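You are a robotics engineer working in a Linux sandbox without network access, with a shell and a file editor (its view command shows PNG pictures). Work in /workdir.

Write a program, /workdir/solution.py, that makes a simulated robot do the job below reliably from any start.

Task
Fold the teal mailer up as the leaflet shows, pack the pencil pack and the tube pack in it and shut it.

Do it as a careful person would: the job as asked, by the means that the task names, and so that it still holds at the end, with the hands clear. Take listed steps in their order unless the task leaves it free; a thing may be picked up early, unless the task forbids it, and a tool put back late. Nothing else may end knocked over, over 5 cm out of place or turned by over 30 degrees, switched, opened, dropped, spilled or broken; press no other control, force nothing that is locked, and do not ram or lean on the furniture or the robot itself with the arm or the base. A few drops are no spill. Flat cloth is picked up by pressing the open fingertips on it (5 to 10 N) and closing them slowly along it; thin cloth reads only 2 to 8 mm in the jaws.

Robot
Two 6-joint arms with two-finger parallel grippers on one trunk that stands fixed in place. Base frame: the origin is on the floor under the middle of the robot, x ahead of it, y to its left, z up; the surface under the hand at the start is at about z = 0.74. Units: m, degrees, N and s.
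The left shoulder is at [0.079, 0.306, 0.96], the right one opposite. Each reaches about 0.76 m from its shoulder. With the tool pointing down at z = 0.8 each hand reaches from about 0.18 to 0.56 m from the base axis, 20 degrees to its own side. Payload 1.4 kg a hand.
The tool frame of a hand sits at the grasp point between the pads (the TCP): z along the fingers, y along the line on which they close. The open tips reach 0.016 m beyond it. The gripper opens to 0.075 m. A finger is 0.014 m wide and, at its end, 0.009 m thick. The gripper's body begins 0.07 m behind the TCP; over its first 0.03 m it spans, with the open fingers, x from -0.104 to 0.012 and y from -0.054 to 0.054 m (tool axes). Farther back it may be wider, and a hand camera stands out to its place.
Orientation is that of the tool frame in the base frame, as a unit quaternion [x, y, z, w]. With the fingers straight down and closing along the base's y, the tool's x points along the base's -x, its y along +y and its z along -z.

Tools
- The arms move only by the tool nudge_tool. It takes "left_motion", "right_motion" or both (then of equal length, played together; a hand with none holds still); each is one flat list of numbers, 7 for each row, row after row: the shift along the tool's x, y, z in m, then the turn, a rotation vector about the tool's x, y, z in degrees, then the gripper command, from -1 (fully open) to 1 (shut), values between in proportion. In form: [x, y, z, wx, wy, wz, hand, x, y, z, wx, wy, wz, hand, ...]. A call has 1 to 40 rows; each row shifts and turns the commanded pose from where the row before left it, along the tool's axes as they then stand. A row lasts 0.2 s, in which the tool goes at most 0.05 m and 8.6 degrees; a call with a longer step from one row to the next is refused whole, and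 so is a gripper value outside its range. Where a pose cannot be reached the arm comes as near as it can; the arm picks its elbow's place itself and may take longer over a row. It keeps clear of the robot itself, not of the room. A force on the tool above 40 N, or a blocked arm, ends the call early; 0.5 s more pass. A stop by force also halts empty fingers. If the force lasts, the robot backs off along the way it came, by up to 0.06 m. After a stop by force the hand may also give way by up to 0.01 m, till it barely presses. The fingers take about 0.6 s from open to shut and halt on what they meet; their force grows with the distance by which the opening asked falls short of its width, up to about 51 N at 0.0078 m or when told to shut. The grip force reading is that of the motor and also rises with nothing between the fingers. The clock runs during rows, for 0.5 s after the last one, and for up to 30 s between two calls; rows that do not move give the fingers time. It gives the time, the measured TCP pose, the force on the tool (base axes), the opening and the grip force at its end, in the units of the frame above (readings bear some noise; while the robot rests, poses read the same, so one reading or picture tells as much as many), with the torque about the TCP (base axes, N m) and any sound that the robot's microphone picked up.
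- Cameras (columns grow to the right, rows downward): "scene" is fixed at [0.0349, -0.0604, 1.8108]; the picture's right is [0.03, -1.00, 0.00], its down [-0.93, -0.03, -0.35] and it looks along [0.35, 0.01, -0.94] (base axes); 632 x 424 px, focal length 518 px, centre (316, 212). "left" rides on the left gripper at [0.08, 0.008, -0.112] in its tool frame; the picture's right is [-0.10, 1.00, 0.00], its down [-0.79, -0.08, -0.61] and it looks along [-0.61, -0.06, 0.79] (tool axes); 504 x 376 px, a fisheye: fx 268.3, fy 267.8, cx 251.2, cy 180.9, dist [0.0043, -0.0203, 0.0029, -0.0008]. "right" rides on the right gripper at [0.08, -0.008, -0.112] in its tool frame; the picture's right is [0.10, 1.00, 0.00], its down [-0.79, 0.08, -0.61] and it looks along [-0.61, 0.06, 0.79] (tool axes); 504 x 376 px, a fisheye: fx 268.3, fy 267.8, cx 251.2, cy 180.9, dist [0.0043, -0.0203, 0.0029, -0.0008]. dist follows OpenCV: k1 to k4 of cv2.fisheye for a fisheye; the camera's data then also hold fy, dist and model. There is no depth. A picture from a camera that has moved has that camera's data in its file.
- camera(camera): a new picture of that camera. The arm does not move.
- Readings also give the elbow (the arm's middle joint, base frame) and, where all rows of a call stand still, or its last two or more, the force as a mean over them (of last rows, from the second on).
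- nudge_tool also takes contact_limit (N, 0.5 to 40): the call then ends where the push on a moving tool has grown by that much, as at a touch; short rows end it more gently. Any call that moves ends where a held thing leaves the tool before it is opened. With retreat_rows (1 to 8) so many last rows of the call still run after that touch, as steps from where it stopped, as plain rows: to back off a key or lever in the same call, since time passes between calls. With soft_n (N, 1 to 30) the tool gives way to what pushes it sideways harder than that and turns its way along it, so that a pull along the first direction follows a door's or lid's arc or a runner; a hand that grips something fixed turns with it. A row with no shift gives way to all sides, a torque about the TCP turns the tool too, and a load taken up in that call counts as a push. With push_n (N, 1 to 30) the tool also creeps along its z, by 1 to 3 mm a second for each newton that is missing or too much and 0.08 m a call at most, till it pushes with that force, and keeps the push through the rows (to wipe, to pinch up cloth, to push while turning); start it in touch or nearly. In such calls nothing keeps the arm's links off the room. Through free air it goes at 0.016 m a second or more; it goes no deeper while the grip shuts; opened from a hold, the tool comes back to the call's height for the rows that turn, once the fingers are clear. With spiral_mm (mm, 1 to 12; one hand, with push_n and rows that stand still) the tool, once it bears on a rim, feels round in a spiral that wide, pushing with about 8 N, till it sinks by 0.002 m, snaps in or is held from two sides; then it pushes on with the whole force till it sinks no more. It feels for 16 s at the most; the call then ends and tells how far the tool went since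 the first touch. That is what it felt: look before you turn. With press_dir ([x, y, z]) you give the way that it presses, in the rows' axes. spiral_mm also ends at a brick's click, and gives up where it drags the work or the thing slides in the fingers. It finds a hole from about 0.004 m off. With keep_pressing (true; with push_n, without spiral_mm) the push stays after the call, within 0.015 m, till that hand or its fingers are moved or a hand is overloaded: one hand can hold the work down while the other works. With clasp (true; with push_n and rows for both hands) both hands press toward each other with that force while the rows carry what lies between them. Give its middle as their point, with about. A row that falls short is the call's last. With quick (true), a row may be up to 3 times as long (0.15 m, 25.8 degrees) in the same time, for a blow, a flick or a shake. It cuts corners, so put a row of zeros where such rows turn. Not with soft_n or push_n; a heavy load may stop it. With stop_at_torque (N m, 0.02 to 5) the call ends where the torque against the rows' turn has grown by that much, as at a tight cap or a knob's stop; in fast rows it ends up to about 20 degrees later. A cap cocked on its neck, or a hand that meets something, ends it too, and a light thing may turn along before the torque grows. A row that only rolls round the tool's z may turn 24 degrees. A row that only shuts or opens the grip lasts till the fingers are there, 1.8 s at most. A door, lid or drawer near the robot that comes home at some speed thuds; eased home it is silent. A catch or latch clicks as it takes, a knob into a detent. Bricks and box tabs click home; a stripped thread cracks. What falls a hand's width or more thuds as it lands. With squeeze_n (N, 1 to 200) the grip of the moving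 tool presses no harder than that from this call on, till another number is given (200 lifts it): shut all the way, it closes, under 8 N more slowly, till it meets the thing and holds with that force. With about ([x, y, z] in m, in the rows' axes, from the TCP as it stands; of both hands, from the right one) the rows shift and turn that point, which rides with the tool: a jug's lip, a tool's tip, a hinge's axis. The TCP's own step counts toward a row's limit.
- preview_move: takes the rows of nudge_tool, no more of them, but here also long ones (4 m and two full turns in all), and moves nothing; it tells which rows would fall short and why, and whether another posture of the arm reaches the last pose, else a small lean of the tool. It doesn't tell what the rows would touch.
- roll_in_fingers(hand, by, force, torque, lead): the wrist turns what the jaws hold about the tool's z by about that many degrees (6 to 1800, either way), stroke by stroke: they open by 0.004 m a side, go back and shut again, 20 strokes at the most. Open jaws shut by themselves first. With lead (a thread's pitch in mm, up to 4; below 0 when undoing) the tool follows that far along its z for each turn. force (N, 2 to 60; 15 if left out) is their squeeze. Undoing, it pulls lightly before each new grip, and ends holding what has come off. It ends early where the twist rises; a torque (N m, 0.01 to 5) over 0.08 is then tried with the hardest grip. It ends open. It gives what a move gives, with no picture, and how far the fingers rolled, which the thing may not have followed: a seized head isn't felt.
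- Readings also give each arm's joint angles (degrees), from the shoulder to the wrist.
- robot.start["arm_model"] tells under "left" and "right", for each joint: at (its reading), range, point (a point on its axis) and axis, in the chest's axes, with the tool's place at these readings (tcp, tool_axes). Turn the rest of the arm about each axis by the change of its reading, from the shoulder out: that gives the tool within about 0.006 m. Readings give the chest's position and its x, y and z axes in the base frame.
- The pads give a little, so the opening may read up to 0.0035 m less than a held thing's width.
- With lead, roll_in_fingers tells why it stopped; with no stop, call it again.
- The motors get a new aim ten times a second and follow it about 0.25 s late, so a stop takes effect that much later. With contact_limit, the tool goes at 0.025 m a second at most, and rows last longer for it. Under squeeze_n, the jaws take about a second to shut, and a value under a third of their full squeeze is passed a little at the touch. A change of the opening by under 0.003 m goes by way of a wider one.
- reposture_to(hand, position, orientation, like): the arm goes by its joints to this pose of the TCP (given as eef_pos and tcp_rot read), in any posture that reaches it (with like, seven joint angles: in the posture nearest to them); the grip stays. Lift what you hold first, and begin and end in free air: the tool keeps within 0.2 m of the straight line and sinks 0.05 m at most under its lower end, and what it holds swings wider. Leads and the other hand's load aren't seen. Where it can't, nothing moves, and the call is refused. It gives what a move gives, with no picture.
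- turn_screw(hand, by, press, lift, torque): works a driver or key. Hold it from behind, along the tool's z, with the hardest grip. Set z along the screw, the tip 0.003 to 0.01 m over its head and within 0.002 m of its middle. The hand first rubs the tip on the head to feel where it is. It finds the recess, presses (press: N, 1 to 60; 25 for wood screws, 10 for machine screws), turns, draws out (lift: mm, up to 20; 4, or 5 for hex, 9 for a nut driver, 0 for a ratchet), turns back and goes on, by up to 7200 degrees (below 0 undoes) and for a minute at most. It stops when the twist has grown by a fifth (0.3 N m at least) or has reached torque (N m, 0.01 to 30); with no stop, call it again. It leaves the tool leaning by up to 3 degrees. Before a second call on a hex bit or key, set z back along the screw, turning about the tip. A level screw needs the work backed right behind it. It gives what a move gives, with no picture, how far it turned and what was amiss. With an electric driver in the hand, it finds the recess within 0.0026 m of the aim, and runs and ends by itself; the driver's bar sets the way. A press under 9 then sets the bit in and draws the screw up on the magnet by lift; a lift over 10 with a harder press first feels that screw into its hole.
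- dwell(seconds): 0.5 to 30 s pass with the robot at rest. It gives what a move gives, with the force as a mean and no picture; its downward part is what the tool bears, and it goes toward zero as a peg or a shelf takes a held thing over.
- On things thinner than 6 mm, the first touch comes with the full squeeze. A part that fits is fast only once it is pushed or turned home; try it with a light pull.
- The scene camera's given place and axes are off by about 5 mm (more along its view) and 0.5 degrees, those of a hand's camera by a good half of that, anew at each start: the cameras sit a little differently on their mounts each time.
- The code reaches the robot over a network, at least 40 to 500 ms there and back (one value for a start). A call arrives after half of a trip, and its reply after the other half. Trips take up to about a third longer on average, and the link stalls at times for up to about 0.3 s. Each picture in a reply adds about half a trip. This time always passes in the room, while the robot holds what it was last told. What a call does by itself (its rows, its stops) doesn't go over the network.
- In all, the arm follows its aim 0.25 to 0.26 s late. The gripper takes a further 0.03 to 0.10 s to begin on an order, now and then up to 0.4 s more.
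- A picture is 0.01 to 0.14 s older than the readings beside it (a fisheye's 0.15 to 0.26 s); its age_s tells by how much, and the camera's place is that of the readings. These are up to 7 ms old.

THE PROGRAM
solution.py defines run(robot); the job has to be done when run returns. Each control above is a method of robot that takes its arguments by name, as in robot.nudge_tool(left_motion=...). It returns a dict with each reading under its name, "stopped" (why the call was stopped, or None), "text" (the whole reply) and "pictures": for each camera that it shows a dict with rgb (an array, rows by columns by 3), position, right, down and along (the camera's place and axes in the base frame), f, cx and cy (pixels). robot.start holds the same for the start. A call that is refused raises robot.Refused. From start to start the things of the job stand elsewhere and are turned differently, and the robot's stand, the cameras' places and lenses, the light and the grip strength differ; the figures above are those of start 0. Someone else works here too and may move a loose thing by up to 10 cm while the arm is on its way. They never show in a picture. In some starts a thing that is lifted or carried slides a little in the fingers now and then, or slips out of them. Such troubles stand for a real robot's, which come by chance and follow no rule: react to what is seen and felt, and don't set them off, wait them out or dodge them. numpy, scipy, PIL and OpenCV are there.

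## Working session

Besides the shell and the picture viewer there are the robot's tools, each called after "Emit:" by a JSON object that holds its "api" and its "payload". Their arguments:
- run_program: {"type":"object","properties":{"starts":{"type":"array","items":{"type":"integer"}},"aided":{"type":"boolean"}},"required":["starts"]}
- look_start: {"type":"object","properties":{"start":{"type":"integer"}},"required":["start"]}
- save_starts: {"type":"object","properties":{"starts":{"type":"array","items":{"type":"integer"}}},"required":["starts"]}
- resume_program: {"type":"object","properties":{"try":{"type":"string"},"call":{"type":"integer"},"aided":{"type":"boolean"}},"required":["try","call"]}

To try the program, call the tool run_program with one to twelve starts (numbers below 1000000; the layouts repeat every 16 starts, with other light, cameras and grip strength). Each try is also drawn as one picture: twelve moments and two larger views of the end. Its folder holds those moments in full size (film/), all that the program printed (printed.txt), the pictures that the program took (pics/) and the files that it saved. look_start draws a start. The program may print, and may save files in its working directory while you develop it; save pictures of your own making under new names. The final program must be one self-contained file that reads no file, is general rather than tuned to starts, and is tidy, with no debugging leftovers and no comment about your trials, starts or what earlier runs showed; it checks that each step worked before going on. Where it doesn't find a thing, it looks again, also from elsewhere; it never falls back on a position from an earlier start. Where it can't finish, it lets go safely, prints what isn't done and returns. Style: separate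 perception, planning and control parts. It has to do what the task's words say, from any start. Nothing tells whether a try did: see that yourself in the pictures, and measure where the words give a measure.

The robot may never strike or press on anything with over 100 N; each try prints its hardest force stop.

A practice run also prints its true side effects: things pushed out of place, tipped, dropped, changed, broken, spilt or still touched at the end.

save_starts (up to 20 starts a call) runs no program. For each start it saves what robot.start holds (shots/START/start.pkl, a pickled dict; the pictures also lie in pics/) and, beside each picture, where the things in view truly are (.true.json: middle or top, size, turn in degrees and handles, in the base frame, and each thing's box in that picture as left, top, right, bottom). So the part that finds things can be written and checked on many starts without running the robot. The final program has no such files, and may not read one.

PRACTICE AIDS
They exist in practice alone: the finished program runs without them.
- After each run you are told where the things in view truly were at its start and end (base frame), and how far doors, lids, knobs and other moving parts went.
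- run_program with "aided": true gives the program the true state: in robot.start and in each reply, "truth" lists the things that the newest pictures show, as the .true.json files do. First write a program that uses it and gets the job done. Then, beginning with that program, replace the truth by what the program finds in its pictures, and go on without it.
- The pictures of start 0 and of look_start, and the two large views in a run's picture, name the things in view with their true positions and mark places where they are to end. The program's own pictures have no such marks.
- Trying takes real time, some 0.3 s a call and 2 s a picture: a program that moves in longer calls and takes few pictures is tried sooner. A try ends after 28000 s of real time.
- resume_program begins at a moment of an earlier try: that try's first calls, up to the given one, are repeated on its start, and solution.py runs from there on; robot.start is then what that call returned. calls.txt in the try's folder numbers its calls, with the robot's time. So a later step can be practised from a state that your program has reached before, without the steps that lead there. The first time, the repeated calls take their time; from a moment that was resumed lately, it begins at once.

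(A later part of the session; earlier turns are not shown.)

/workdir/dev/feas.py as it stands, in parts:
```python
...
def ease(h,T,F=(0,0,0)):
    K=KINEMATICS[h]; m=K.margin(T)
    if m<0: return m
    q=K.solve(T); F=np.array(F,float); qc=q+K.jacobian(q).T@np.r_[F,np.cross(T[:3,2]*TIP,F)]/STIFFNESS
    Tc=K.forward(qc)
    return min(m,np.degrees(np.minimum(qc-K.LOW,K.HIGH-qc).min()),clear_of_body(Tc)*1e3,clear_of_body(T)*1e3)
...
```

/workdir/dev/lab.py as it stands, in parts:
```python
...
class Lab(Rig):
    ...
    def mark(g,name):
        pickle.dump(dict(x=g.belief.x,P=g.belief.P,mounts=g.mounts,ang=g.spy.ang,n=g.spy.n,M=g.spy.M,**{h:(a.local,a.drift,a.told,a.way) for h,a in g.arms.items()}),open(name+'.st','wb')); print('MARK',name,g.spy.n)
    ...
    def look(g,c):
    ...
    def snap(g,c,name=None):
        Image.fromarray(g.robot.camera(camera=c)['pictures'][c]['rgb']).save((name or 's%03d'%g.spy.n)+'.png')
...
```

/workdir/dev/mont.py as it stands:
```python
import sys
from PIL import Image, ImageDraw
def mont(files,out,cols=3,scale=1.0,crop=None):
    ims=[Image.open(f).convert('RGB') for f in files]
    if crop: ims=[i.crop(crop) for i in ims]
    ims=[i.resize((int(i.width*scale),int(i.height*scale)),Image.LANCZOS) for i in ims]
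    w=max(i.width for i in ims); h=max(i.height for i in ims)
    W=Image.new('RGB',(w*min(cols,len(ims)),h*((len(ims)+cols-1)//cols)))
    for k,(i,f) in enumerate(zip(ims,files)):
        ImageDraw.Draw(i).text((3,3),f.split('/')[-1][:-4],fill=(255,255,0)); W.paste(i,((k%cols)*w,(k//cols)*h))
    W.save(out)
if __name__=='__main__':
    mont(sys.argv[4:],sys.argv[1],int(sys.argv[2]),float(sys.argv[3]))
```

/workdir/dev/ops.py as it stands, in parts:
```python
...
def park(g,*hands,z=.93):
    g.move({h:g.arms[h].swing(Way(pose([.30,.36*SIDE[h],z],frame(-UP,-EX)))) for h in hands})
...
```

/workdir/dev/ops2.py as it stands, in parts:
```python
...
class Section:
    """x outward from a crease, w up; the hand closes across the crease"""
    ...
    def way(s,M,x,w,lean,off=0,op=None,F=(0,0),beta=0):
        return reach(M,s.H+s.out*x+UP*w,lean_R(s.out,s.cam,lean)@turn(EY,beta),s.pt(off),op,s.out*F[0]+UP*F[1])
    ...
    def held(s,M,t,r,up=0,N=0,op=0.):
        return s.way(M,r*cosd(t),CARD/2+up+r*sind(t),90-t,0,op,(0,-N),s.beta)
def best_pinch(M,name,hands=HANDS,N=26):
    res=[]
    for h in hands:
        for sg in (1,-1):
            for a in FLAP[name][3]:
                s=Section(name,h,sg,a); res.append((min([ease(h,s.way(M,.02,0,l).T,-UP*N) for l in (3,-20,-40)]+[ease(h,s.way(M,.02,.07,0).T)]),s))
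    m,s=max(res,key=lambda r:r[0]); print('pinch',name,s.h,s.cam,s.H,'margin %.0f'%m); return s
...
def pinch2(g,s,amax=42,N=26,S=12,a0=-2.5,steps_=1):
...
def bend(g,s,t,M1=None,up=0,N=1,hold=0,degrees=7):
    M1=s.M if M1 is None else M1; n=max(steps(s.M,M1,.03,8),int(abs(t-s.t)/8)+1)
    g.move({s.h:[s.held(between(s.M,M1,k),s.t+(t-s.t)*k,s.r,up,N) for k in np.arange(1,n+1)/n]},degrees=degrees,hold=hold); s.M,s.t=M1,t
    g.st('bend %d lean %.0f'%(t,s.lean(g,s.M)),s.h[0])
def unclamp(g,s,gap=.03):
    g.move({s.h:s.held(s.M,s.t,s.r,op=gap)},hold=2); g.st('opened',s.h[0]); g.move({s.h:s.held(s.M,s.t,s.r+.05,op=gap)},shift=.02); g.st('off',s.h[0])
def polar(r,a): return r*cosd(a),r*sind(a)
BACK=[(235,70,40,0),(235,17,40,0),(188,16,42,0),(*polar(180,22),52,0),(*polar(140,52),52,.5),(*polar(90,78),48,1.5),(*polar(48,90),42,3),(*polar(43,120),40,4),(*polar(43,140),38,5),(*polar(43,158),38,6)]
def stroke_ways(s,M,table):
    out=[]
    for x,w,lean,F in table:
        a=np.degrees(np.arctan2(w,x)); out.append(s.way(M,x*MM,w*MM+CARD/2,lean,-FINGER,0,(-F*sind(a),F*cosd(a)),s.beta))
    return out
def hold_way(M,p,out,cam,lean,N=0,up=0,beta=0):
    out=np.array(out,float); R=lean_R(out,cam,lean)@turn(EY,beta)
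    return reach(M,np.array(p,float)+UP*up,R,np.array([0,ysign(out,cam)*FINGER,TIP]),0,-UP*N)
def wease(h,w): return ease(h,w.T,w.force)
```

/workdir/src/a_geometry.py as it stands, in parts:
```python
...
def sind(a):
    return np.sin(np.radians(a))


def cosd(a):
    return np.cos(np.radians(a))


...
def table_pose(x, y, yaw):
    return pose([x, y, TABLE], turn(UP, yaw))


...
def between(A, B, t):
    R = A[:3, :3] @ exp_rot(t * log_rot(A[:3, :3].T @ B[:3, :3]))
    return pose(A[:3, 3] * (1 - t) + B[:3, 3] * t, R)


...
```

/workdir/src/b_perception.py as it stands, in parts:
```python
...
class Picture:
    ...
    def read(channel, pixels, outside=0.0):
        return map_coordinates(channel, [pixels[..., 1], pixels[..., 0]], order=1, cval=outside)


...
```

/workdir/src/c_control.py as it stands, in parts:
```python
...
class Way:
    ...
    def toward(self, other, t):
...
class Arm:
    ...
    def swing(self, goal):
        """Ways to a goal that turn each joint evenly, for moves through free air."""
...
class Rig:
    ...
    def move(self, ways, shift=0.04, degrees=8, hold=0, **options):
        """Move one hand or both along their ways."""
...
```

```bash
cd /workdir; cat >> dev/ops2.py <<'EOF'
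def regrip(g,s,t0,depth=.018,gap=.036,look=True):
    """clamp a standing wall from above"""
    h=s.h; arm=g.arms[h]; M=g.M; r=s.L-depth
    g.move({h:arm.swing(s.held(M,t0,r+.07,op=gap))+[s.held(M,t0,r+.035,op=gap)]})
    if look: g.look(h); M=g.M
    g.move({h:[s.held(M,t0,r,op=gap),s.held(M,t0,r)]},shift=.012,hold=3); g.st('clamped',h[0])
    s.M,s.t,s.r=M,t0,r
EOF
cat > solution.py <<'EOF'
import sys; sys.path.insert(0,'/workdir/dev')
from ops2 import *
def job(g):
    s=Section('front','right',1,-.06,-15); 
    s=[Section('front','right',sg,a,-15) for sg in (1,-1) for a in (-.06,.06)]; s=[x for x in s if x.cam[0]>0 and x.H[0]<0][0]
    s.M,s.t,s.r=table_pose(.42,-.096,-115),57,.04
    M1=table_pose(.40,-.15,-150)
    bend(g,s,90); bend(g,s,90,M1,up=.002,N=0); bend(g,s,60)
    g.move({s.h:s.held(s.M,s.t,s.r,op=.012)},hold=1); s.beta=5; s.r=.044
    g.move({s.h:[s.held(s.M,s.t,s.r,op=.012),s.held(s.M,s.t,s.r)]},hold=3)
    bend(g,s,155); bend(g,s,88)
    M2=table_pose(.38,-.03,-180)
    print('ease',[round(ease('right',s.held(between(M1,M2,k/4),88,s.r).T)) for k in range(5)])
    bend(g,s,88,M2,up=.002,N=0); unclamp(g,s); park(g,'right'); g.look('scene'); g.mark('front')
    s=best_pinch(g.M,'tuck',('right',)); pinch2(g,s,amax=48); g.mark('tuck')
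def run(robot): lab(robot,job,'/workdir/runs/040_start11/clamped.st')
EOF
```

```text
(no output)
```

Emit:
{"api": "resume_program", "payload": {"try": "040_start11", "call": 16, "aided": true}}

```text
start 11: the program ran to its end; ended at 41 s after 5 calls; force stops 0; side effects: mailer front is still touched; picture: runs/041_start11/film.png
truly, at the start (base frame, m): teal mailer middle [0.42, -0.096, 0.741], turned -115.0 degrees; pencil pack middle [0.562, 0.269, 0.748], turned -137.0 degrees; teal mailer inside top [0.424, -0.098, 0.743], turned -115.0 degrees; tube pack middle [0.618, -0.369, 0.748], turned 166.0 degrees; teal mailer right inner wall middle [0.343, -0.26, 0.741], turned to -0.0 degrees (shut 90.0, open 0.0); teal mailer right wall top middle [0.356, -0.232, 0.741], turned to -0.0 degrees (shut 90.0, open 0.0); teal mailer right outer wall middle [0.37, -0.202, 0.741], turned to -0.0 degrees (shut 90.0, open 0.0); teal mailer right back ear middle [0.446, -0.227, 0.741], turned to 0.0 degrees (shut 90.0, open 0.0); teal mailer right front ear middle [0.303, -0.159, 0.741], turned to -0.0 degrees (shut 90.0, open 0.0); teal mailer right lid wing middle [0.523, -0.253, 0.741], turned to 0.0 degrees (shut 90.0, open 0.0)
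truly, at the end (base frame, m): teal mailer middle [0.405, -0.151, 0.741], turned -150.0 degrees; pencil pack middle [0.562, 0.269, 0.748], turned -137.0 degrees; teal mailer inside top [0.407, -0.155, 0.743], turned -150.0 degrees; tube pack middle [0.62, -0.375, 0.748], turned 173.0 degrees; teal mailer left front ear middle [0.465, -0.04, 0.765], turned to 0.0 degrees (shut 90.0, open 0.0); teal mailer front wall middle [0.371, -0.093, 0.766], turned to 57.1 degrees (shut 90.0, open 0.0); teal mailer left outer wall middle [0.507, -0.092, 0.742], turned to 0.1 degrees (shut 90.0, open 0.0); teal mailer left wall top middle [0.535, -0.076, 0.742], turned to -0.0 degrees (shut 90.0, open 0.0); teal mailer left inner wall middle [0.562, -0.06, 0.742], turned to -0.0 degrees (shut 90.0, open 0.0); teal mailer right front ear middle [0.279, -0.148, 0.765], turned to 0.1 degrees (shut 90.0, open 0.0); teal mailer left back ear middle [0.538, -0.166, 0.742], turned to 0.2 degrees (shut 90.0, open 0.0); teal mailer back wall middle [0.445, -0.221, 0.742], turned to 0.0 degrees (shut 90.0, open 0.0); teal mailer right outer wall middle [0.303, -0.21, 0.742], turned to 0.3 degrees (shut 90.0, open 0.0); teal mailer right wall top middle [0.275, -0.226, 0.742], turned to -0.0 degrees (shut 90.0, open 0.0); teal mailer right back ear middle [0.352, -0.273, 0.742], turned to 0.6 degrees (shut 90.0, open 0.0); teal mailer left lid wing middle [0.57, -0.24, 0.742], turned to 0.2 degrees (shut 90.0, open 0.0)
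truly, parts that move: teal mailer right inner wall turns from 90 (shut) to 0 (open) degrees: -0 at the start, -0 to -0 on the way, -0 at the end; teal mailer right wall top turns from 90 (shut) to 0 (open) degrees: -0 at the start, -0 to -0 on the way, -0 at the end; teal mailer right outer wall turns from 90 (shut) to 0 (open) degrees: -0 at the start, -0 to 0.6 on the way, 0.3 at the end; teal mailer right back ear turns from 90 (shut) to 0 (open) degrees: 0 at the start, 0 to 0.6 on the way, 0.6 at the end; teal mailer right front ear turns from 90 (shut) to 0 (open) degrees: -0 at the start, -0 to 0.1 on the way, 0.1 at the end; teal mailer right lid wing turns from 90 (shut) to 0 (open) degrees: 0 at the start, 0 to 0 on the way, 0 at the end; teal mailer front wall turns from 90 (shut) to 0 (open) degrees: 21 at the start, 21 to 87 on the way, 57.1 at the end; teal mailer left front ear turns from 90 (shut) to 0 (open) degrees: 0 at the start, 0 to 0 on the way, 0 at the end
17 bend 90 lean 2 t33 [430 -94 -115] front=86 |R[-53 -53 44] e[1 6 2] F[2 -1 3] w2 g50
18 bend 90 lean 1 t34 [408 -149 -149]tilt1 front=87 |R[-54 -50 46] e[-1 4 2] F[-3 -1 1] w2 g51
19 bend 60 lean 31 t37 [406 -147 -149] front=59 |R[-55 -71 38] e[-0 -0 2] F[2 1 2] w2 g51
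SETBACK the right hand cannot reach [ 0.447 -0.109  0.787]
21 end t41 [405 -151 -150] front=57 |L[-274 -569 198] e[-0 0 -0] F[1 -0 -0] w75 g0 |R[-56 -73 43] e[0 3 3] F[-1 -0 3] w2 g51
```

```bash
cd /workdir; cat > /tmp/f1.py <<'EOF'
import sys; sys.path.insert(0,'/workdir/dev')
from ops2 import *
for yaw in (-135,-150,-165,-180,-195):
  for x in (.34,.38,.42):
    row=[]
    for y in (-.25,-.2,-.15,-.1,-.05,0,.05,.1):
        M=table_pose(x,y,yaw); best={}
        for h in HANDS:
            b=max((min(ease(h,Section('front',h,sg,a,be).held(M,t,.042).T) for t in (70,110,152)),sg,a,be) for sg in (1,-1) for a in (-.06,0,.06) for be in (-10,0,10))
            best[h]=b
        row.append(' '.join('%s%3.0f'%(h[0],best[h][0]) for h in HANDS)+'(%+d %+.0f %+d)'%(max(best.values())[1],max(best.values())[2]*100,max(best.values())[3]))
    print(yaw,x,' | '.join(row))
EOF
python3 /tmp/f1.py
```

```text
-135 0.34 l-90 r  1(-1 +0 -10) | l-90 r 10(-1 -6 -10) | l-90 r 13(-1 +0 -10) | l-90 r 20(-1 +0 -10) | l-90 r 21(-1 +0 -10) | l-90 r 25(-1 +6 -10) | l-90 r 23(-1 -6 +0) | l-90 r 10(-1 -6 -10)
-135 0.38 l-90 r -3(-1 -6 -10) | l-90 r  3(-1 -6 -10) | l-90 r  8(-1 -6 -10) | l-90 r 15(-1 -6 -10) | l-90 r 19(-1 -6 -10) | l-90 r 22(-1 +0 -10) | l-90 r 25(-1 +0 -10) | l-90 r 19(-1 -6 -10)
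-135 0.42 l-90 r-14(-1 -6 -10) | l-90 r -8(-1 -6 -10) | l-90 r -2(-1 -6 -10) | l-90 r  4(-1 -6 -10) | l-90 r 10(-1 -6 -10) | l-90 r 17(-1 -6 -10) | l-90 r 24(-1 -6 -10) | l-90 r 24(-1 -6 -10)
-150 0.34 l-90 r 15(-1 +0 -10) | l-90 r 24(-1 +0 -10) | l-90 r 28(-1 +6 -10) | l-90 r 27(-1 +0 +0) | l-90 r 27(-1 -6 +0) | l-90 r 24(-1 +0 -10) | l-90 r 11(-1 +0 -10) | l-29 r  8(-1 -6 -10)
-150 0.38 l-90 r 11(-1 -6 -10) | l-90 r 16(-1 +0 -10) | l-90 r 27(-1 +0 -10) | l-90 r 27(-1 +0 -10) | l-90 r 29(-1 -6 +0) | l-90 r 25(-1 +0 -10) | l-90 r 16(-1 -6 -10) | l-90 r-32(+1 -6 +10)
-150 0.42 l-90 r  4(-1 -6 -10) | l-90 r 13(-1 -6 -10) | l-90 r 23(-1 -6 -10) | l-90 r 28(-1 -6 -10) | l-90 r 26(-1 -6 -10) | l-90 r 26(-1 -6 -10) | l-90 r 20(-1 -6 -10) | l-90 r-37(+1 -6 +10)
-165 0.34 l-90 r 31(-1 +0 -10) | l-90 r 30(-1 +0 +0) | l-90 r 28(-1 +0 +0) | l-90 r 26(-1 -6 +0) | l-90 r 27(-1 +0 -10) | l-90 r 14(-1 +0 -10) | l-30 r  8(-1 -6 -10) | l-12 r -9(+1 -6 +10)
-165 0.38 l-90 r 28(-1 +0 -10) | l-90 r 29(-1 -6 +0) | l-90 r 29(-1 -6 +0) | l-90 r 27(-1 -6 +0) | l-90 r 24(-1 +0 -10) | l-90 r 21(-1 -6 -10) | l-90 r-17(+1 -6 +10) | l-16 r-14(+1 -6 +10)
-165 0.42 l-90 r 26(-1 -6 -10) | l-90 r 28(-1 -6 -10) | l-90 r 29(-1 -6 +0) | l-90 r 26(-1 +0 -10) | l-90 r 27(-1 -6 -10) | l-90 r 16(-1 -6 -10) | l-90 r-22(+1 -6 +10) | l-24 r-90(+1 -6 +10)
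-180 0.34 l-90 r 30(-1 +0 +0) | l-90 r 27(-1 -6 +10) | l-90 r 28(-1 +6 -10) | l-90 r 27(-1 +0 -10) | l-90 r 17(-1 +0 -10) | l-30 r -3(-1 -6 +0) | l-18 r-28(+1 -6 +10) | l -7 r-90(-1 -6 -10)
-180 0.38 l-90 r 31(-1 -6 +0) | l-90 r 27(-1 -6 +0) | l-90 r 28(-1 +0 -10) | l-90 r 27(-1 -6 -10) | l-90 r 19(-1 -6 -10) | l-90 r  2(-1 -6 -10) | l-24 r -2(+1 -6 +10) | l-12 r-90(-1 -6 -10)
-180 0.42 l-90 r 30(-1 -6 +0) | l-90 r 27(-1 -6 +0) | l-90 r 28(-1 +0 -10) | l-90 r 25(-1 -6 -10) | l-90 r 14(-1 -6 -10) | l-90 r -8(+1 -6 +10) | l-29 r-90(+1 -6 +10) | l-21 r-90(-1 -6 -10)
-195 0.34 l-90 r 26(-1 +0 +0) | l-90 r 29(-1 +6 -10) | l-90 r 25(-1 +0 -10) | l-90 r 19(-1 +0 -10) | l-26 r  6(-1 +0 -10) | l-30 r -1(+1 +0 +10) | l -4 r-90(-1 -6 -10) | l  4 r-90(-1 +0 -10)
-195 0.38 l-90 r 27(-1 +6 -10) | l-90 r 30(-1 +0 -10) | l-90 r 23(-1 +0 -10) | l-90 r 12(-1 +0 -10) | l-90 r  5(-1 -6 -10) | l-40 r-19(+1 -6 +10) | l -7 r-90(-1 -6 -10) | l  9 r-90(-1 -6 -10)
-195 0.42 l-90 r 27(-1 +0 -10) | l-90 r 30(-1 -6 -10) | l-90 r 22(-1 -6 -10) | l-90 r 12(-1 -6 -10) | l-90 r  4(+1 -6 +10) | l-44 r-90(+1 -6 +10) | l-11 r-90(-1 -6 -10) | l  8 r-90(-1 -6 -10)
```

```bash
cd /workdir; cat > solution.py <<'EOF'
import sys; sys.path.insert(0,'/workdir/dev')
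from ops2 import *
def job(g):
    s=Section('front','right',-1,.06,-15)
    s.M,s.t,s.r=table_pose(.42,-.096,-115),57,.04
    M1=table_pose(.36,-.10,-175)
    bend(g,s,90); bend(g,s,90,M1,up=.002,N=0); bend(g,s,55); unclamp(g,s)
    s=Section('front','right',-1,-.03,0); regrip(g,s,g.spy.ang['front'],depth=.015)
    bend(g,s,156); bend(g,s,88)
    M2=table_pose(.38,-.03,-180)
    bend(g,s,88,M2,up=.002,N=0); unclamp(g,s); park(g,'right'); g.look('scene'); g.mark('front')
    s=best_pinch(g.M,'tuck',('right',)); pinch2(g,s,amax=48); g.mark('tuck')
def run(robot): lab(robot,job,'/workdir/runs/040_start11/clamped.st')
EOF
```

```text
(no output)
```

Emit:
{"api": "resume_program", "payload": {"try": "040_start11", "call": 16, "aided": true}}

```text
start 11: the program ran to its end; ended at 37 s after 2 calls; force stops 0; side effects: mailer front is still touched; picture: runs/042_start11/film.png
truly, at the start (base frame, m): teal mailer middle [0.42, -0.096, 0.741], turned -115.0 degrees; pencil pack middle [0.562, 0.269, 0.748], turned -137.0 degrees; teal mailer inside top [0.424, -0.098, 0.743], turned -115.0 degrees; tube pack middle [0.618, -0.369, 0.748], turned 166.0 degrees; teal mailer right inner wall middle [0.343, -0.26, 0.741], turned to -0.0 degrees (shut 90.0, open 0.0); teal mailer right wall top middle [0.356, -0.232, 0.741], turned to -0.0 degrees (shut 90.0, open 0.0); teal mailer right outer wall middle [0.37, -0.202, 0.741], turned to -0.0 degrees (shut 90.0, open 0.0); teal mailer right back ear middle [0.446, -0.227, 0.741], turned to 0.0 degrees (shut 90.0, open 0.0); teal mailer right front ear middle [0.303, -0.159, 0.741], turned to -0.0 degrees (shut 90.0, open 0.0); teal mailer right lid wing middle [0.523, -0.253, 0.741],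 turned to 0.0 degrees (shut 90.0, open 0.0)
truly, at the end (base frame, m): teal mailer middle [0.364, -0.103, 0.742], turned -174.0 degrees; pencil pack middle [0.562, 0.269, 0.748], turned -137.0 degrees; teal mailer inside top [0.365, -0.107, 0.743], turned -174.0 degrees; tube pack middle [0.618, -0.369, 0.748], turned 166.0 degrees; teal mailer front wall middle [0.358, -0.05, 0.771], turned to 87.6 degrees (shut 90.0, open 0.0); teal mailer left front ear middle [0.465, -0.039, 0.77], turned to 0.0 degrees (shut 90.0, open 0.0); teal mailer left outer wall middle [0.481, -0.09, 0.742], turned to 0.2 degrees (shut 90.0, open 0.0); teal mailer left wall top middle [0.513, -0.086, 0.742], turned to -0.0 degrees (shut 90.0, open 0.0); teal mailer left inner wall middle [0.544, -0.083, 0.743], turned to -0.0 degrees (shut 90.0, open 0.0); teal mailer back wall middle [0.373, -0.183, 0.742], turned to 0.3 degrees (shut 90.0, open 0.0); teal mailer left back ear middle [0.48, -0.169, 0.742], turned to 0.2 degrees (shut 90.0, open 0.0); teal mailer right front ear middle [0.252, -0.062, 0.769], turned to 0.1 degrees (shut 90.0, open 0.0); teal mailer right outer wall middle [0.247, -0.116, 0.742], turned to 0.5 degrees (shut 90.0, open 0.0); teal mailer right back ear middle [0.266, -0.193, 0.742], turned to 0.5 degrees (shut 90.0, open 0.0); teal mailer right wall top middle [0.215, -0.119, 0.742], turned to -0.0 degrees (shut 90.0, open 0.0); teal mailer left lid wing middle [0.479, -0.251, 0.742], turned to 0.2 degrees (shut 90.0, open 0.0)
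truly, parts that move: teal mailer right inner wall turns from 90 (shut) to 0 (open) degrees: -0 at the start, -0 to -0 on the way, -0 at the end; teal mailer right wall top turns from 90 (shut) to 0 (open) degrees: -0 at the start, -0 to -0 on the way, -0 at the end; teal mailer right outer wall turns from 90 (shut) to 0 (open) degrees: -0 at the start, -0 to 0.5 on the way, 0.5 at the end; teal mailer right back ear turns from 90 (shut) to 0 (open) degrees: 0 at the start, 0 to 0.5 on the way, 0.5 at the end; teal mailer right front ear turns from 90 (shut) to 0 (open) degrees: -0 at the start, -0 to 0.1 on the way, 0.1 at the end; teal mailer right lid wing turns from 90 (shut) to 0 (open) degrees: 0 at the start, 0 to 0 on the way, 0 at the end; teal mailer front wall turns from 90 (shut) to 0 (open) degrees: 54.5 at the start, 54.5 to 87.6 on the way, 87.6 at the end; teal mailer left front ear turns from 90 (shut) to 0 (open) degrees: 0 at the start, 0 to 0 on the way, 0 at the end
17 bend 90 lean 2 t33 [429 -94 -115] front=86 |R[-53 -53 44] e[1 6 2] F[3 -2 2] w2 g51
18 bend 90 lean 1 t37 [364 -103 -174] front=88 |R[-57 -50 45] e[0 3 2] F[-3 0 1] w2 g51
SETBACK the right hand cannot reach [ 0.408 -0.012  0.787]
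18 end t37 [364 -103 -174] front=88 |L[-55 -579 198] e[-0 0 -0] F[1 -0 -1] w75 g0 |R[-57 -50 45] e[0 3 2] F[-3 0 1] w2 g51
```

```bash
cd /workdir; sed -i 's/bend(g,s,55); unclamp(g,s)/bend(g,s,128); bend(g,s,74); unclamp(g,s)/' solution.py
```

```text
(no output)
```

Emit:
{"api": "resume_program", "payload": {"try": "040_start11", "call": 16, "aided": true}}

```text
start 11: the program ran to its end; ended at 46 s after 6 calls; force stops 0; side effects: none; picture: runs/043_start11/film.png
truly, at the start (base frame, m): teal mailer middle [0.42, -0.096, 0.741], turned -115.0 degrees; pencil pack middle [0.562, 0.269, 0.748], turned -137.0 degrees; teal mailer inside top [0.424, -0.098, 0.743], turned -115.0 degrees; tube pack middle [0.618, -0.369, 0.748], turned 166.0 degrees; teal mailer right inner wall middle [0.343, -0.26, 0.741], turned to -0.0 degrees (shut 90.0, open 0.0); teal mailer right wall top middle [0.356, -0.232, 0.741], turned to -0.0 degrees (shut 90.0, open 0.0); teal mailer right outer wall middle [0.37, -0.202, 0.741], turned to -0.0 degrees (shut 90.0, open 0.0); teal mailer right back ear middle [0.446, -0.227, 0.741], turned to 0.0 degrees (shut 90.0, open 0.0); teal mailer right front ear middle [0.303, -0.159, 0.741], turned to -0.0 degrees (shut 90.0, open 0.0); teal mailer right lid wing middle [0.523, -0.253, 0.741], turned to 0.0 degrees (shut 90.0, open 0.0)
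truly, at the end (base frame, m): teal mailer middle [0.362, -0.097, 0.741], turned -175.0 degrees; pencil pack middle [0.562, 0.269, 0.748], turned -137.0 degrees; teal mailer inside top [0.363, -0.101, 0.743], turned -175.0 degrees; tube pack middle [0.618, -0.369, 0.748], turned 166.0 degrees; teal mailer front wall middle [0.356, -0.033, 0.767], turned to 64.8 degrees (shut 90.0, open 0.0); teal mailer left front ear middle [0.463, -0.024, 0.766], turned to 0.0 degrees (shut 90.0, open 0.0); teal mailer left outer wall middle [0.479, -0.086, 0.742], turned to 0.3 degrees (shut 90.0, open 0.0); teal mailer left wall top middle [0.511, -0.083, 0.742], turned to -0.0 degrees (shut 90.0, open 0.0); teal mailer right front ear middle [0.249, -0.044, 0.766], turned to 0.1 degrees (shut 90.0, open 0.0); teal mailer left inner wall middle [0.543, -0.08, 0.742], turned to -0.0 degrees (shut 90.0, open 0.0); teal mailer left back ear middle [0.477, -0.165, 0.742], turned to 0.3 degrees (shut 90.0, open 0.0); teal mailer back wall middle [0.37, -0.177, 0.742], turned to 0.0 degrees (shut 90.0, open 0.0); teal mailer right outer wall middle [0.245, -0.108, 0.742], turned to 0.5 degrees (shut 90.0, open 0.0); teal mailer right wall top middle [0.213, -0.111, 0.742], turned to -0.0 degrees (shut 90.0, open 0.0); teal mailer right back ear middle [0.263, -0.185, 0.742], turned to 0.6 degrees (shut 90.0, open 0.0); teal mailer left lid wing middle [0.475, -0.246, 0.742], turned to 0.2 degrees (shut 90.0, open 0.0)
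truly, parts that move: teal mailer right inner wall turns from 90 (shut) to 0 (open) degrees: -0 at the start, -0 to -0 on the way, -0 at the end; teal mailer right wall top turns from 90 (shut) to 0 (open) degrees: -0 at the start, -0 to -0 on the way, -0 at the end; teal mailer right outer wall turns from 90 (shut) to 0 (open) degrees: -0 at the start, -0 to 0.7 on the way, 0.5 at the end; teal mailer right back ear turns from 90 (shut) to 0 (open) degrees: 0 at the start, 0 to 0.6 on the way, 0.6 at the end; teal mailer right front ear turns from 90 (shut) to 0 (open) degrees: -0 at the start, -0 to 0.1 on the way, 0.1 at the end; teal mailer right lid wing turns from 90 (shut) to 0 (open) degrees: 0 at the start, 0 to 0 on the way, 0 at the end; teal mailer front wall turns from 90 (shut) to 0 (open) degrees: 54.5 at the start, 54.5 to 127.3 on the way, 64.8 at the end; teal mailer left front ear turns from 90 (shut) to 0 (open) degrees: 0 at the start, 0 to 0 on the way, 0 at the end
17 bend 90 lean 2 t33 [429 -94 -114] front=86 |R[-54 -52 44] e[2 6 2] F[3 -2 3] w2 g51
18 bend 90 lean 1 t37 [364 -105 -173] front=88 |R[-57 -49 45] e[1 6 1] F[-2 1 1] w2 g51
19 bend 128 lean -38 t40 [362 -97 -175] front=127 |R[-56 -22 34] e[1 2 1] F[-1 -0 4] w2 g51
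20 bend 74 lean 16 t43 [362 -97 -175] front=74 |R[-55 -61 43] e[2 -2 3] F[2 2 2] w2 g51
21 opened t44 [362 -97 -175] front=65 |R[-56 -61 36] e[2 -1 -4] F[0 0 1] w30 g0
22 off t46 [362 -97 -175] front=65 |R[-56 -74 86] e[1 -1 -2] F[0 1 -1] w30 g0
SETBACK the right hand cannot reach [0.323 0.006 0.858]
22 end t46 [362 -97 -175] front=65 |L[-46 -574 198] e[-0 0 -0] F[-0 0 1] w75 g0 |R[-56 -74 86] e[1 -1 -2] F[0 1 -1] w30 g0
```

```bash
cd /workdir; python3 - <<'EOF'
s=open('dev/ops2.py').read()
s=s[:s.index('def regrip')]+'''def regrip(g,s,t0,t=88,depth=.018,gap=.04,look=True):
    """clamp a standing wall from above"""
    h=s.h; arm=g.arms[h]; M=g.M; r=s.L-depth; x=(s.L-depth/2)*cosd(t0); w=r*sind(t0)
    W=lambda up,op=gap: s.way(M,x,w+up,90-t,0,op,beta=s.beta)
    g.move({h:arm.swing(W(.06))+[W(.04)]})
    if look: g.look(h); M=g.M
    g.move({h:[W(0),W(0,gap*.6).toward(s.held(M,t,r,op=gap*.6),.3),s.held(M,t,r,op=.012),s.held(M,t,r)]},shift=.012,hold=3); g.st('clamped',h[0])
    s.M,s.t,s.r=M,t,r
'''
open('dev/ops2.py','w').write(s)
EOF
cat > solution.py <<'EOF'
import sys; sys.path.insert(0,'/workdir/dev')
from ops2 import *
def job(g):
    s=Section('front','right',-1,.06,-15)
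    s.M,s.t,s.r=table_pose(.42,-.096,-115),57,.04
    M1=table_pose(.36,-.10,-175)
    bend(g,s,90); bend(g,s,90,M1,up=.002,N=0); bend(g,s,128); bend(g,s,74); unclamp(g,s); g.mark('a')
    s=Section('front','right',-1,-.03,0); regrip(g,s,g.spy.ang['front'],depth=.015)
    bend(g,s,154); bend(g,s,88)
    M2=table_pose(.38,-.03,-180)
    bend(g,s,88,M2,up=.002,N=0); unclamp(g,s); park(g,'right'); g.look('scene'); g.mark('front')
    s=best_pinch(g.M,'tuck',('right',)); pinch2(g,s,amax=48); g.mark('tuck')
def run(robot): lab(robot,job,'/workdir/runs/040_start11/clamped.st')
EOF
python3 - <<'EOF'
import sys; sys.path.insert(0,'/workdir/dev')
from ops2 import *
s=Section('front','right',-1,-.03,0); M=table_pose(.362,-.097,-175); M2=table_pose(.38,-.03,-180)
print([round(ease('right',w.T)) for w in [s.way(M,.02,.1,2),s.held(M,88,.043),s.held(M,154,.043),s.held(M2,88,.043),s.held(M2,88,.093)]])
best_pinch(M2,'tuck',('right',))
EOF
```

```text
[28, 40, 24, 28, 19]
pinch tuck right [1. 0. 0.] [0.035 0.209 0.   ] margin 39
```

Emit:
{"api": "resume_program", "payload": {"try": "040_start11", "call": 16, "aided": true}}

```text
start 11: the program ran to its end; ended at 89 s after 25 calls; force stops 0; side effects: none; picture: runs/044_start11/film.png
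truly, at the start (base frame, m): teal mailer middle [0.42, -0.096, 0.741], turned -115.0 degrees; pencil pack middle [0.562, 0.269, 0.748], turned -137.0 degrees; teal mailer inside top [0.424, -0.098, 0.743], turned -115.0 degrees; tube pack middle [0.618, -0.369, 0.748], turned 166.0 degrees; teal mailer right inner wall middle [0.343, -0.26, 0.741], turned to -0.0 degrees (shut 90.0, open 0.0); teal mailer right wall top middle [0.356, -0.232, 0.741], turned to -0.0 degrees (shut 90.0, open 0.0); teal mailer right outer wall middle [0.37, -0.202, 0.741], turned to -0.0 degrees (shut 90.0, open 0.0); teal mailer right back ear middle [0.446, -0.227, 0.741], turned to 0.0 degrees (shut 90.0, open 0.0); teal mailer right front ear middle [0.303, -0.159, 0.741], turned to -0.0 degrees (shut 90.0, open 0.0); teal mailer right lid wing middle [0.523, -0.253, 0.741], turned to 0.0 degrees (shut 90.0, open 0.0)
truly, at the end (base frame, m): teal mailer middle [0.381, -0.034, 0.742], turned -180.0 degrees; pencil pack middle [0.562, 0.269, 0.748], turned -137.0 degrees; teal mailer inside top [0.381, -0.038, 0.743], turned -180.0 degrees; tube pack middle [0.618, -0.369, 0.748], turned 166.0 degrees; teal mailer tuck flap middle [0.382, -0.264, 0.755], turned to 32.3 degrees (shut 90.0, open 0.0); teal mailer lid middle [0.381, -0.193, 0.742], turned to 0.0 degrees (shut 90.0, open 0.0); teal mailer right lid wing middle [0.283, -0.194, 0.742], turned to 1.3 degrees (shut 90.0, open 0.0); teal mailer back wall middle [0.381, -0.114, 0.742], turned to -0.0 degrees (shut 90.0, open 0.0); teal mailer left lid wing middle [0.479, -0.193, 0.742], turned to 0.2 degrees (shut 90.0, open 0.0); teal mailer right back ear middle [0.274, -0.113, 0.742], turned to 0.6 degrees (shut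 90.0, open 0.0); teal mailer left back ear middle [0.488, -0.112, 0.742], turned to 0.3 degrees (shut 90.0, open 0.0); teal mailer right outer wall middle [0.263, -0.034, 0.741], turned to -1.6 degrees (shut 90.0, open 0.0); teal mailer right wall top middle [0.231, -0.034, 0.74], turned to -0.0 degrees (shut 90.0, open 0.0); teal mailer right inner wall middle [0.199, -0.034, 0.739], turned to -0.0 degrees (shut 90.0, open 0.0); teal mailer left outer wall middle [0.498, -0.033, 0.742], turned to 0.3 degrees (shut 90.0, open 0.0); teal mailer front wall middle [0.38, 0.024, 0.77], turned to 77.6 degrees (shut 90.0, open 0.0)
truly, parts that move: teal mailer right inner wall turns from 90 (shut) to 0 (open) degrees: -0 at the start, -0 to -0 on the way, -0 at the end; teal mailer right wall top turns from 90 (shut) to 0 (open) degrees: -0 at the start, -0 to -0 on the way, -0 at the end; teal mailer right outer wall turns from 90 (shut) to 0 (open) degrees: -0 at the start, -1.8 to 0.7 on the way, -1.6 at the end; teal mailer right back ear turns from 90 (shut) to 0 (open) degrees: 0 at the start, 0 to 0.6 on the way, 0.6 at the end; teal mailer right front ear turns from 90 (shut) to 0 (open) degrees: -0 at the start, -9.8 to 0.1 on the way, -2 at the end; teal mailer right lid wing turns from 90 (shut) to 0 (open) degrees: 0 at the start, 0 to 1.3 on the way, 1.3 at the end; teal mailer front wall turns from 90 (shut) to 0 (open) degrees: 54.5 at the start, 54.5 to 142.5 on the way, 77.6 at the end; teal mailer left front ear turns from 90 (shut) to 0 (open) degrees: 0 at the start, -9.9 to 0 on the way, -2 at the end
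17 bend 90 lean 2 t33 [429 -94 -114] front=86 |R[-54 -52 44] e[2 6 2] F[3 -2 3] w2 g51
18 bend 90 lean 1 t37 [364 -105 -173] front=88 |R[-57 -49 45] e[1 6 1] F[-2 1 1] w2 g51
19 bend 128 lean -38 t40 [362 -97 -175] front=127 |R[-56 -22 34] e[1 2 1] F[-1 -0 4] w2 g51
20 bend 74 lean 16 t43 [362 -97 -175] front=74 |R[-56 -61 43] e[2 -2 3] F[2 2 2] w2 g51
21 opened t44 [362 -97 -175] front=65 |R[-56 -61 41] e[2 -2 1] F[1 1 1] w30 g0
22 off t46 [362 -97 -175] front=65 |R[-57 -74 87] e[1 -0 -1] F[0 0 -1] w30 g0
MARK a 22
   look right 156 0.94 local [0 0 -0] [-0.1  0.1 -0. ]
25 clamped t52 [363 -103 -174] front=86 |R[30 -54 48] e[0 6 3] F[-0 -0 0] w2 g51
26 bend 154 lean -66 t57 [364 -92 -175]tilt4 back=4 front=142 front ear+=-10 front ear-=-10 outer+=-2 |R[32 -11 32] e[-1 -3 12] F[1 2 7] w3 g51
27 bend 88 lean 1 t61 [363 -92 -175] front=89 front ear+=-2 front ear-=-2 outer+=-2 |R[32 -52 47] e[1 -4 3] F[1 0 3] w2 g50
28 bend 88 lean 2 t62 [381 -33 -180] front=87 front ear+=-2 front ear-=-2 outer+=-2 |R[34 -54 48] e[3 2 1] F[4 2 1] w2 g50
29 opened t64 [381 -33 -180] front=78 front ear+=-2 front ear-=-2 outer+=-2 |R[32 -57 42] e[1 -1 -2] F[-0 1 0] w30 g0
30 off t65 [381 -33 -180] front=78 front ear+=-2 front ear-=-2 outer+=-2 |R[32 -59 94] e[1 -1 -0] F[2 2 -1] w30 g0
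   look scene 390 0.91 local [0 0 0] [0. 0. 0.]
MARK front 32
pinch tuck right [1. 0. 0.] [0.035 0.209 0.   ] margin 39
   look right 150 0.85 local [1 3 -0] [ 0.2 -0.3 -0. ]
36 touch t77 [381 -33 -180] front=78 front ear+=-2* front ear-=-2* outer+=-2 |R[38 184 3] e[3 1 -0] F[0 -0 3] w74 g0
37 press lean 0.8 t79 [381 -33 -180] front=78 front ear+=-2* front ear-=-2* outer+=-2 |R[39 187 -1] e[4 3 -3] F[0 -2 30] w74 g0
38 squeeze lean 0.9 t81 [380 -34 -180] front=78 front ear+=-2* front ear-=-2* outer+=-2 |R[38 188 -2] e[4 2 -1] F[1 -3 31] w70 g11
39 lift lean -46.8 t84 [380 -34 -180] front=78 front ear+=-2* front ear-=-2* outer+=-2 tuck=69 |R[38 180 -7] e[4 -9 -5] F[3 -1 27] w55 g8
41 open t89 [381 -34 -180] front=78 front ear+=-2* front ear-=-2* outer+=-2 tuck=32 |R[36 184 81] e[1 -1 1] F[-2 -1 -1] w75 g0
MARK tuck 41
```

```bash
cd /workdir; cat > solution.py <<'EOF'
import sys; sys.path.insert(0,'/workdir/dev')
from ops2 import *
def plan(M):
    hs=max(((min(wease('left',hold_way(M,[u,-.020,.003],-EY,EX*c,28,N,up,b)) for N,up in ((20,0),(0,.09))),u,c,b) for u in (-.02,0,.02) for c in (1,-1) for b in (0,)))
    ss=max(((min(wease('right',w) for w in stroke_ways(Section('back','right',sg,a,b),M,BACK)),sg,a,b) for sg in (1,-1) for a in (0,) for b in (-10,0,10)))
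    print(hs,ss); return hs,Section('back','right',*ss[1:])
def job(g):
    M=g.M; (_,u,c,b),s=plan(M)
    H=lambda N,up,p=[u,-.020,.003]: hold_way(M,p,-EY,EX*c,28,N,up,b)
    g.move({'left':g.arms['left'].swing(H(0,.10))+[H(0,.04)],'right':g.arms['right'].swing(stroke_ways(s,M,BACK)[0])}); g.look('left'); M=g.M
    g.move({'left':H(1,.002)},shift=.008); g.move({'left':H(20,0)}); g.st('hold','l'); g.look('right'); M=g.M; g.mark('held')
    for k,w in enumerate(stroke_ways(s,M,BACK)[1:]):
        g.move({'right':w},shift=.015); g.st('k%d'%k)
        if k in (3,5,7,8): g.snap('scene')
    g.mark('peak')
    g.move({'right':stroke_ways(s,M,[(*polar(43,130),38,0),(*polar(48,90),40,0),(*polar(70,55),40,0),(130,120,30,0)])},shift=.015); g.st('back'); 
    g.move({'left':[H(0,0),H(0,.03),H(0,.1)]},shift=.02); g.st('up'); g.snap('scene')
def run(robot): lab(robot,job,'/workdir/runs/044_start11/tuck.st')
if __name__=='__main__': plan(table_pose(.381,-.034,-180))
EOF
python3 solution.py
```

```text
(54.11498364326698, 0.02, 1, 0) (35.59398879989765, 1, 0, -10)
```

Emit:
{"api": "resume_program", "payload": {"try": "044_start11", "call": 41, "aided": true}}

```text
start 11: the program ran to its end; ended at 123 s after 21 calls; force stops 0; side effects: none; picture: runs/045_start11/film.png
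truly, at the start (base frame, m): teal mailer middle [0.42, -0.096, 0.741], turned -115.0 degrees; pencil pack middle [0.562, 0.269, 0.748], turned -137.0 degrees; teal mailer inside top [0.424, -0.098, 0.743], turned -115.0 degrees; tube pack middle [0.618, -0.369, 0.748], turned 166.0 degrees; teal mailer right inner wall middle [0.343, -0.26, 0.741], turned to -0.0 degrees (shut 90.0, open 0.0); teal mailer right wall top middle [0.356, -0.232, 0.741], turned to -0.0 degrees (shut 90.0, open 0.0); teal mailer right outer wall middle [0.37, -0.202, 0.741], turned to -0.0 degrees (shut 90.0, open 0.0); teal mailer right back ear middle [0.446, -0.227, 0.741], turned to 0.0 degrees (shut 90.0, open 0.0); teal mailer right front ear middle [0.303, -0.159, 0.741], turned to -0.0 degrees (shut 90.0, open 0.0); teal mailer right lid wing middle [0.523, -0.253, 0.741], turned to 0.0 degrees (shut 90.0, open 0.0)
truly, at the end (base frame, m): teal mailer middle [0.381, -0.035, 0.742], turned -180.0 degrees; pencil pack middle [0.562, 0.269, 0.748], turned -137.0 degrees; teal mailer inside top [0.381, -0.039, 0.743], turned -180.0 degrees; tube pack middle [0.618, -0.369, 0.748], turned 166.0 degrees; teal mailer tuck flap middle [0.382, -0.176, 0.85], turned to 64.2 degrees (shut 90.0, open 0.0); teal mailer front wall middle [0.381, 0.029, 0.768], turned to 66.1 degrees (shut 90.0, open 0.0); teal mailer lid middle [0.382, -0.167, 0.786], turned to 62.0 degrees (shut 90.0, open 0.0); teal mailer right front ear middle [0.274, 0.029, 0.766], turned to -2.1 degrees (shut 90.0, open 0.0); teal mailer right lid wing middle [0.283, -0.168, 0.786], turned to -1.2 degrees (shut 90.0, open 0.0); teal mailer left lid wing middle [0.48, -0.168, 0.786], turned to -1.2 degrees (shut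 90.0, open 0.0); teal mailer right outer wall middle [0.264, -0.035, 0.741], turned to -1.4 degrees (shut 90.0, open 0.0); teal mailer back wall middle [0.381, -0.115, 0.742], turned to -0.0 degrees (shut 90.0, open 0.0); teal mailer left front ear middle [0.488, 0.029, 0.766], turned to -2.1 degrees (shut 90.0, open 0.0); teal mailer right wall top middle [0.231, -0.035, 0.74], turned to -0.0 degrees (shut 90.0, open 0.0); teal mailer right back ear middle [0.274, -0.114, 0.742], turned to 0.6 degrees (shut 90.0, open 0.0); teal mailer left outer wall middle [0.499, -0.034, 0.742], turned to 0.1 degrees (shut 90.0, open 0.0)
truly, parts that move: teal mailer right inner wall turns from 90 (shut) to 0 (open) degrees: -0 at the start, -0 to -0 on the way, -0 at the end; teal mailer right wall top turns from 90 (shut) to 0 (open) degrees: -0 at the start, -0 to -0 on the way, -0 at the end; teal mailer right outer wall turns from 90 (shut) to 0 (open) degrees: -0 at the start, -1.7 to 0.7 on the way, -1.4 at the end; teal mailer right back ear turns from 90 (shut) to 0 (open) degrees: 0 at the start, 0 to 0.6 on the way, 0.6 at the end; teal mailer right front ear turns from 90 (shut) to 0 (open) degrees: -0 at the start, -9.8 to 0.1 on the way, -2.1 at the end; teal mailer right lid wing turns from 90 (shut) to 0 (open) degrees: 0 at the start, -10.9 to 1.3 on the way, -1.2 at the end; teal mailer front wall turns from 90 (shut) to 0 (open) degrees: 54.5 at the start, 54.5 to 142.8 on the way, 66.1 at the end; teal mailer left front ear turns from 90 (shut) to 0 (open) degrees: 0 at the start, -9.9 to 0 on the way, -2.1 at the end
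(54.14761347291211, 0.02, 1, 0) (35.560325377240936, 1, 0, -10)
   look left 215 0.75 local [2 0 -0] [-0.   0.4 -0.1]
45 hold t99 [381 -32 -180] front=69 front ear+=-2 front ear-=-2 tuck=32 |L[25 -34 -7] e[5 -14 -10] F[-2 0 20] w0 g34
   look right 186 0.76 local [0 3 0] [ 0.2 -0.3  0.2]
MARK held 46
47 k0 t102 [381 -32 -180] front=69 front ear+=-2 front ear-=-2 tuck=32 |L[25 -34 -7] e[5 -14 -10] F[-1 -0 21] w0 g33 |R[2 285 17] e[2 -1 -2] F[-1 0 1] w0 g36
48 k1 t104 [381 -32 -180] front=69 front ear+=-2 front ear-=-2 tuck=32 |L[25 -34 -7] e[5 -14 -10] F[-1 -0 22] w0 g34 |R[1 239 17] e[1 -0 -1] F[-1 0 -1] w0 g36
49 k2 t105 [381 -32 -180]tilt1 back=9 front=70 front ear+=-2 front ear-=-2 lid=8 tuck=36 |L[25 -34 -7] e[5 -14 -10] F[-1 -1 25] w0 g34 |R[-0 221 65] e[-0 3 -4] F[1 2 -1] w0 g36
50 k3 t107 [381 -32 -180] back=2 front=69 front ear+=-2 front ear-=-2 lid=59 tuck=66 |L[25 -34 -7] e[5 -14 -10] F[-1 -2 22] w0 g33 |R[-1 140 115] e[-1 3 4] F[-1 2 2] w0 g36
52 k4 t110 [381 -32 -180] front=69 front ear+=-2 front ear-=-2 lid=109 tuck=56 |L[25 -34 -7] e[5 -14 -10] F[0 1 22] w0 g33 |R[-1 55 111] e[-1 -15 22] F[-1 1 5] w0 g36
53 k5 t111 [381 -32 -180] front=69 front ear+=-2 front ear-=-2 lid=134 tuck=56 |L[26 -34 -7] e[6 -14 -10] F[-1 0 22] w0 g34 |R[-2 20 83] e[-2 -32 34] F[2 -3 6] w0 g35
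55 k6 t113 [381 -32 -180] back=11 front=68 front ear+=-2 front ear-=-2 lid=137 tuck=60 wing+=-3 wing-=-3 |L[26 -34 -7] e[6 -14 -10] F[-2 -1 22] w0 g34 |R[-1 2 70] e[-1 -28 31] F[3 2 9] w0 g36
56 k7 t114 [381 -32 -180] back=10 front=68 front ear+=-2 front ear-=-2 lid=139 tuck=58 wing+=-6 wing-=-6 |L[25 -35 -8] e[5 -15 -11] F[-1 -2 22] w0 g33 |R[-2 -6 65] e[-2 -25 36] F[4 5 13] w0 g36
58 k8 t115 [381 -32 -180] back=9 front=67 front ear+=-2 front ear-=-2 lid=140 tuck=55 wing+=-10 wing-=-10 |L[25 -36 -8] e[5 -16 -11] F[-1 -1 21] w0 g32 |R[-3 -10 61] e[-3 -22 43] F[5 9 22] w0 g36
MARK peak 59
60 back t119 [381 -32 -180] front=67 front ear+=-2 front ear-=-2 lid=62 tuck=64 |L[25 -36 -8] e[5 -16 -11] F[-1 -1 24] w0 g34 |R[0 181 122] e[0 -1 1] F[-0 -0 -2] w0 g36
61 up t122 [381 -35 -180] front=66 front ear+=-2 front ear-=-2 lid=62 tuck=64 |L[20 -26 100] e[0 -3 -3] F[-1 1 -1] w0 g34 |R[-0 178 123] e[-0 -1 1] F[0 -0 -1] w0 g36
```

```bash
cd /workdir/runs/045_start11; ls; python3 - <<'EOF'
import sys; sys.path.insert(0,'/workdir/dev')
from mont import mont
import glob
mont(sorted(glob.glob('s0*.png')),'/tmp/m.png',3,1.5,(180,130,520,370))
EOF
```

```text
calls.txt
film
film.png
held.st
log.pkl
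peak.st
pics
printed.txt
s051.png
s054.png
s057.png
s059.png
s062.png
solution.py
v043.png
v046.png
```

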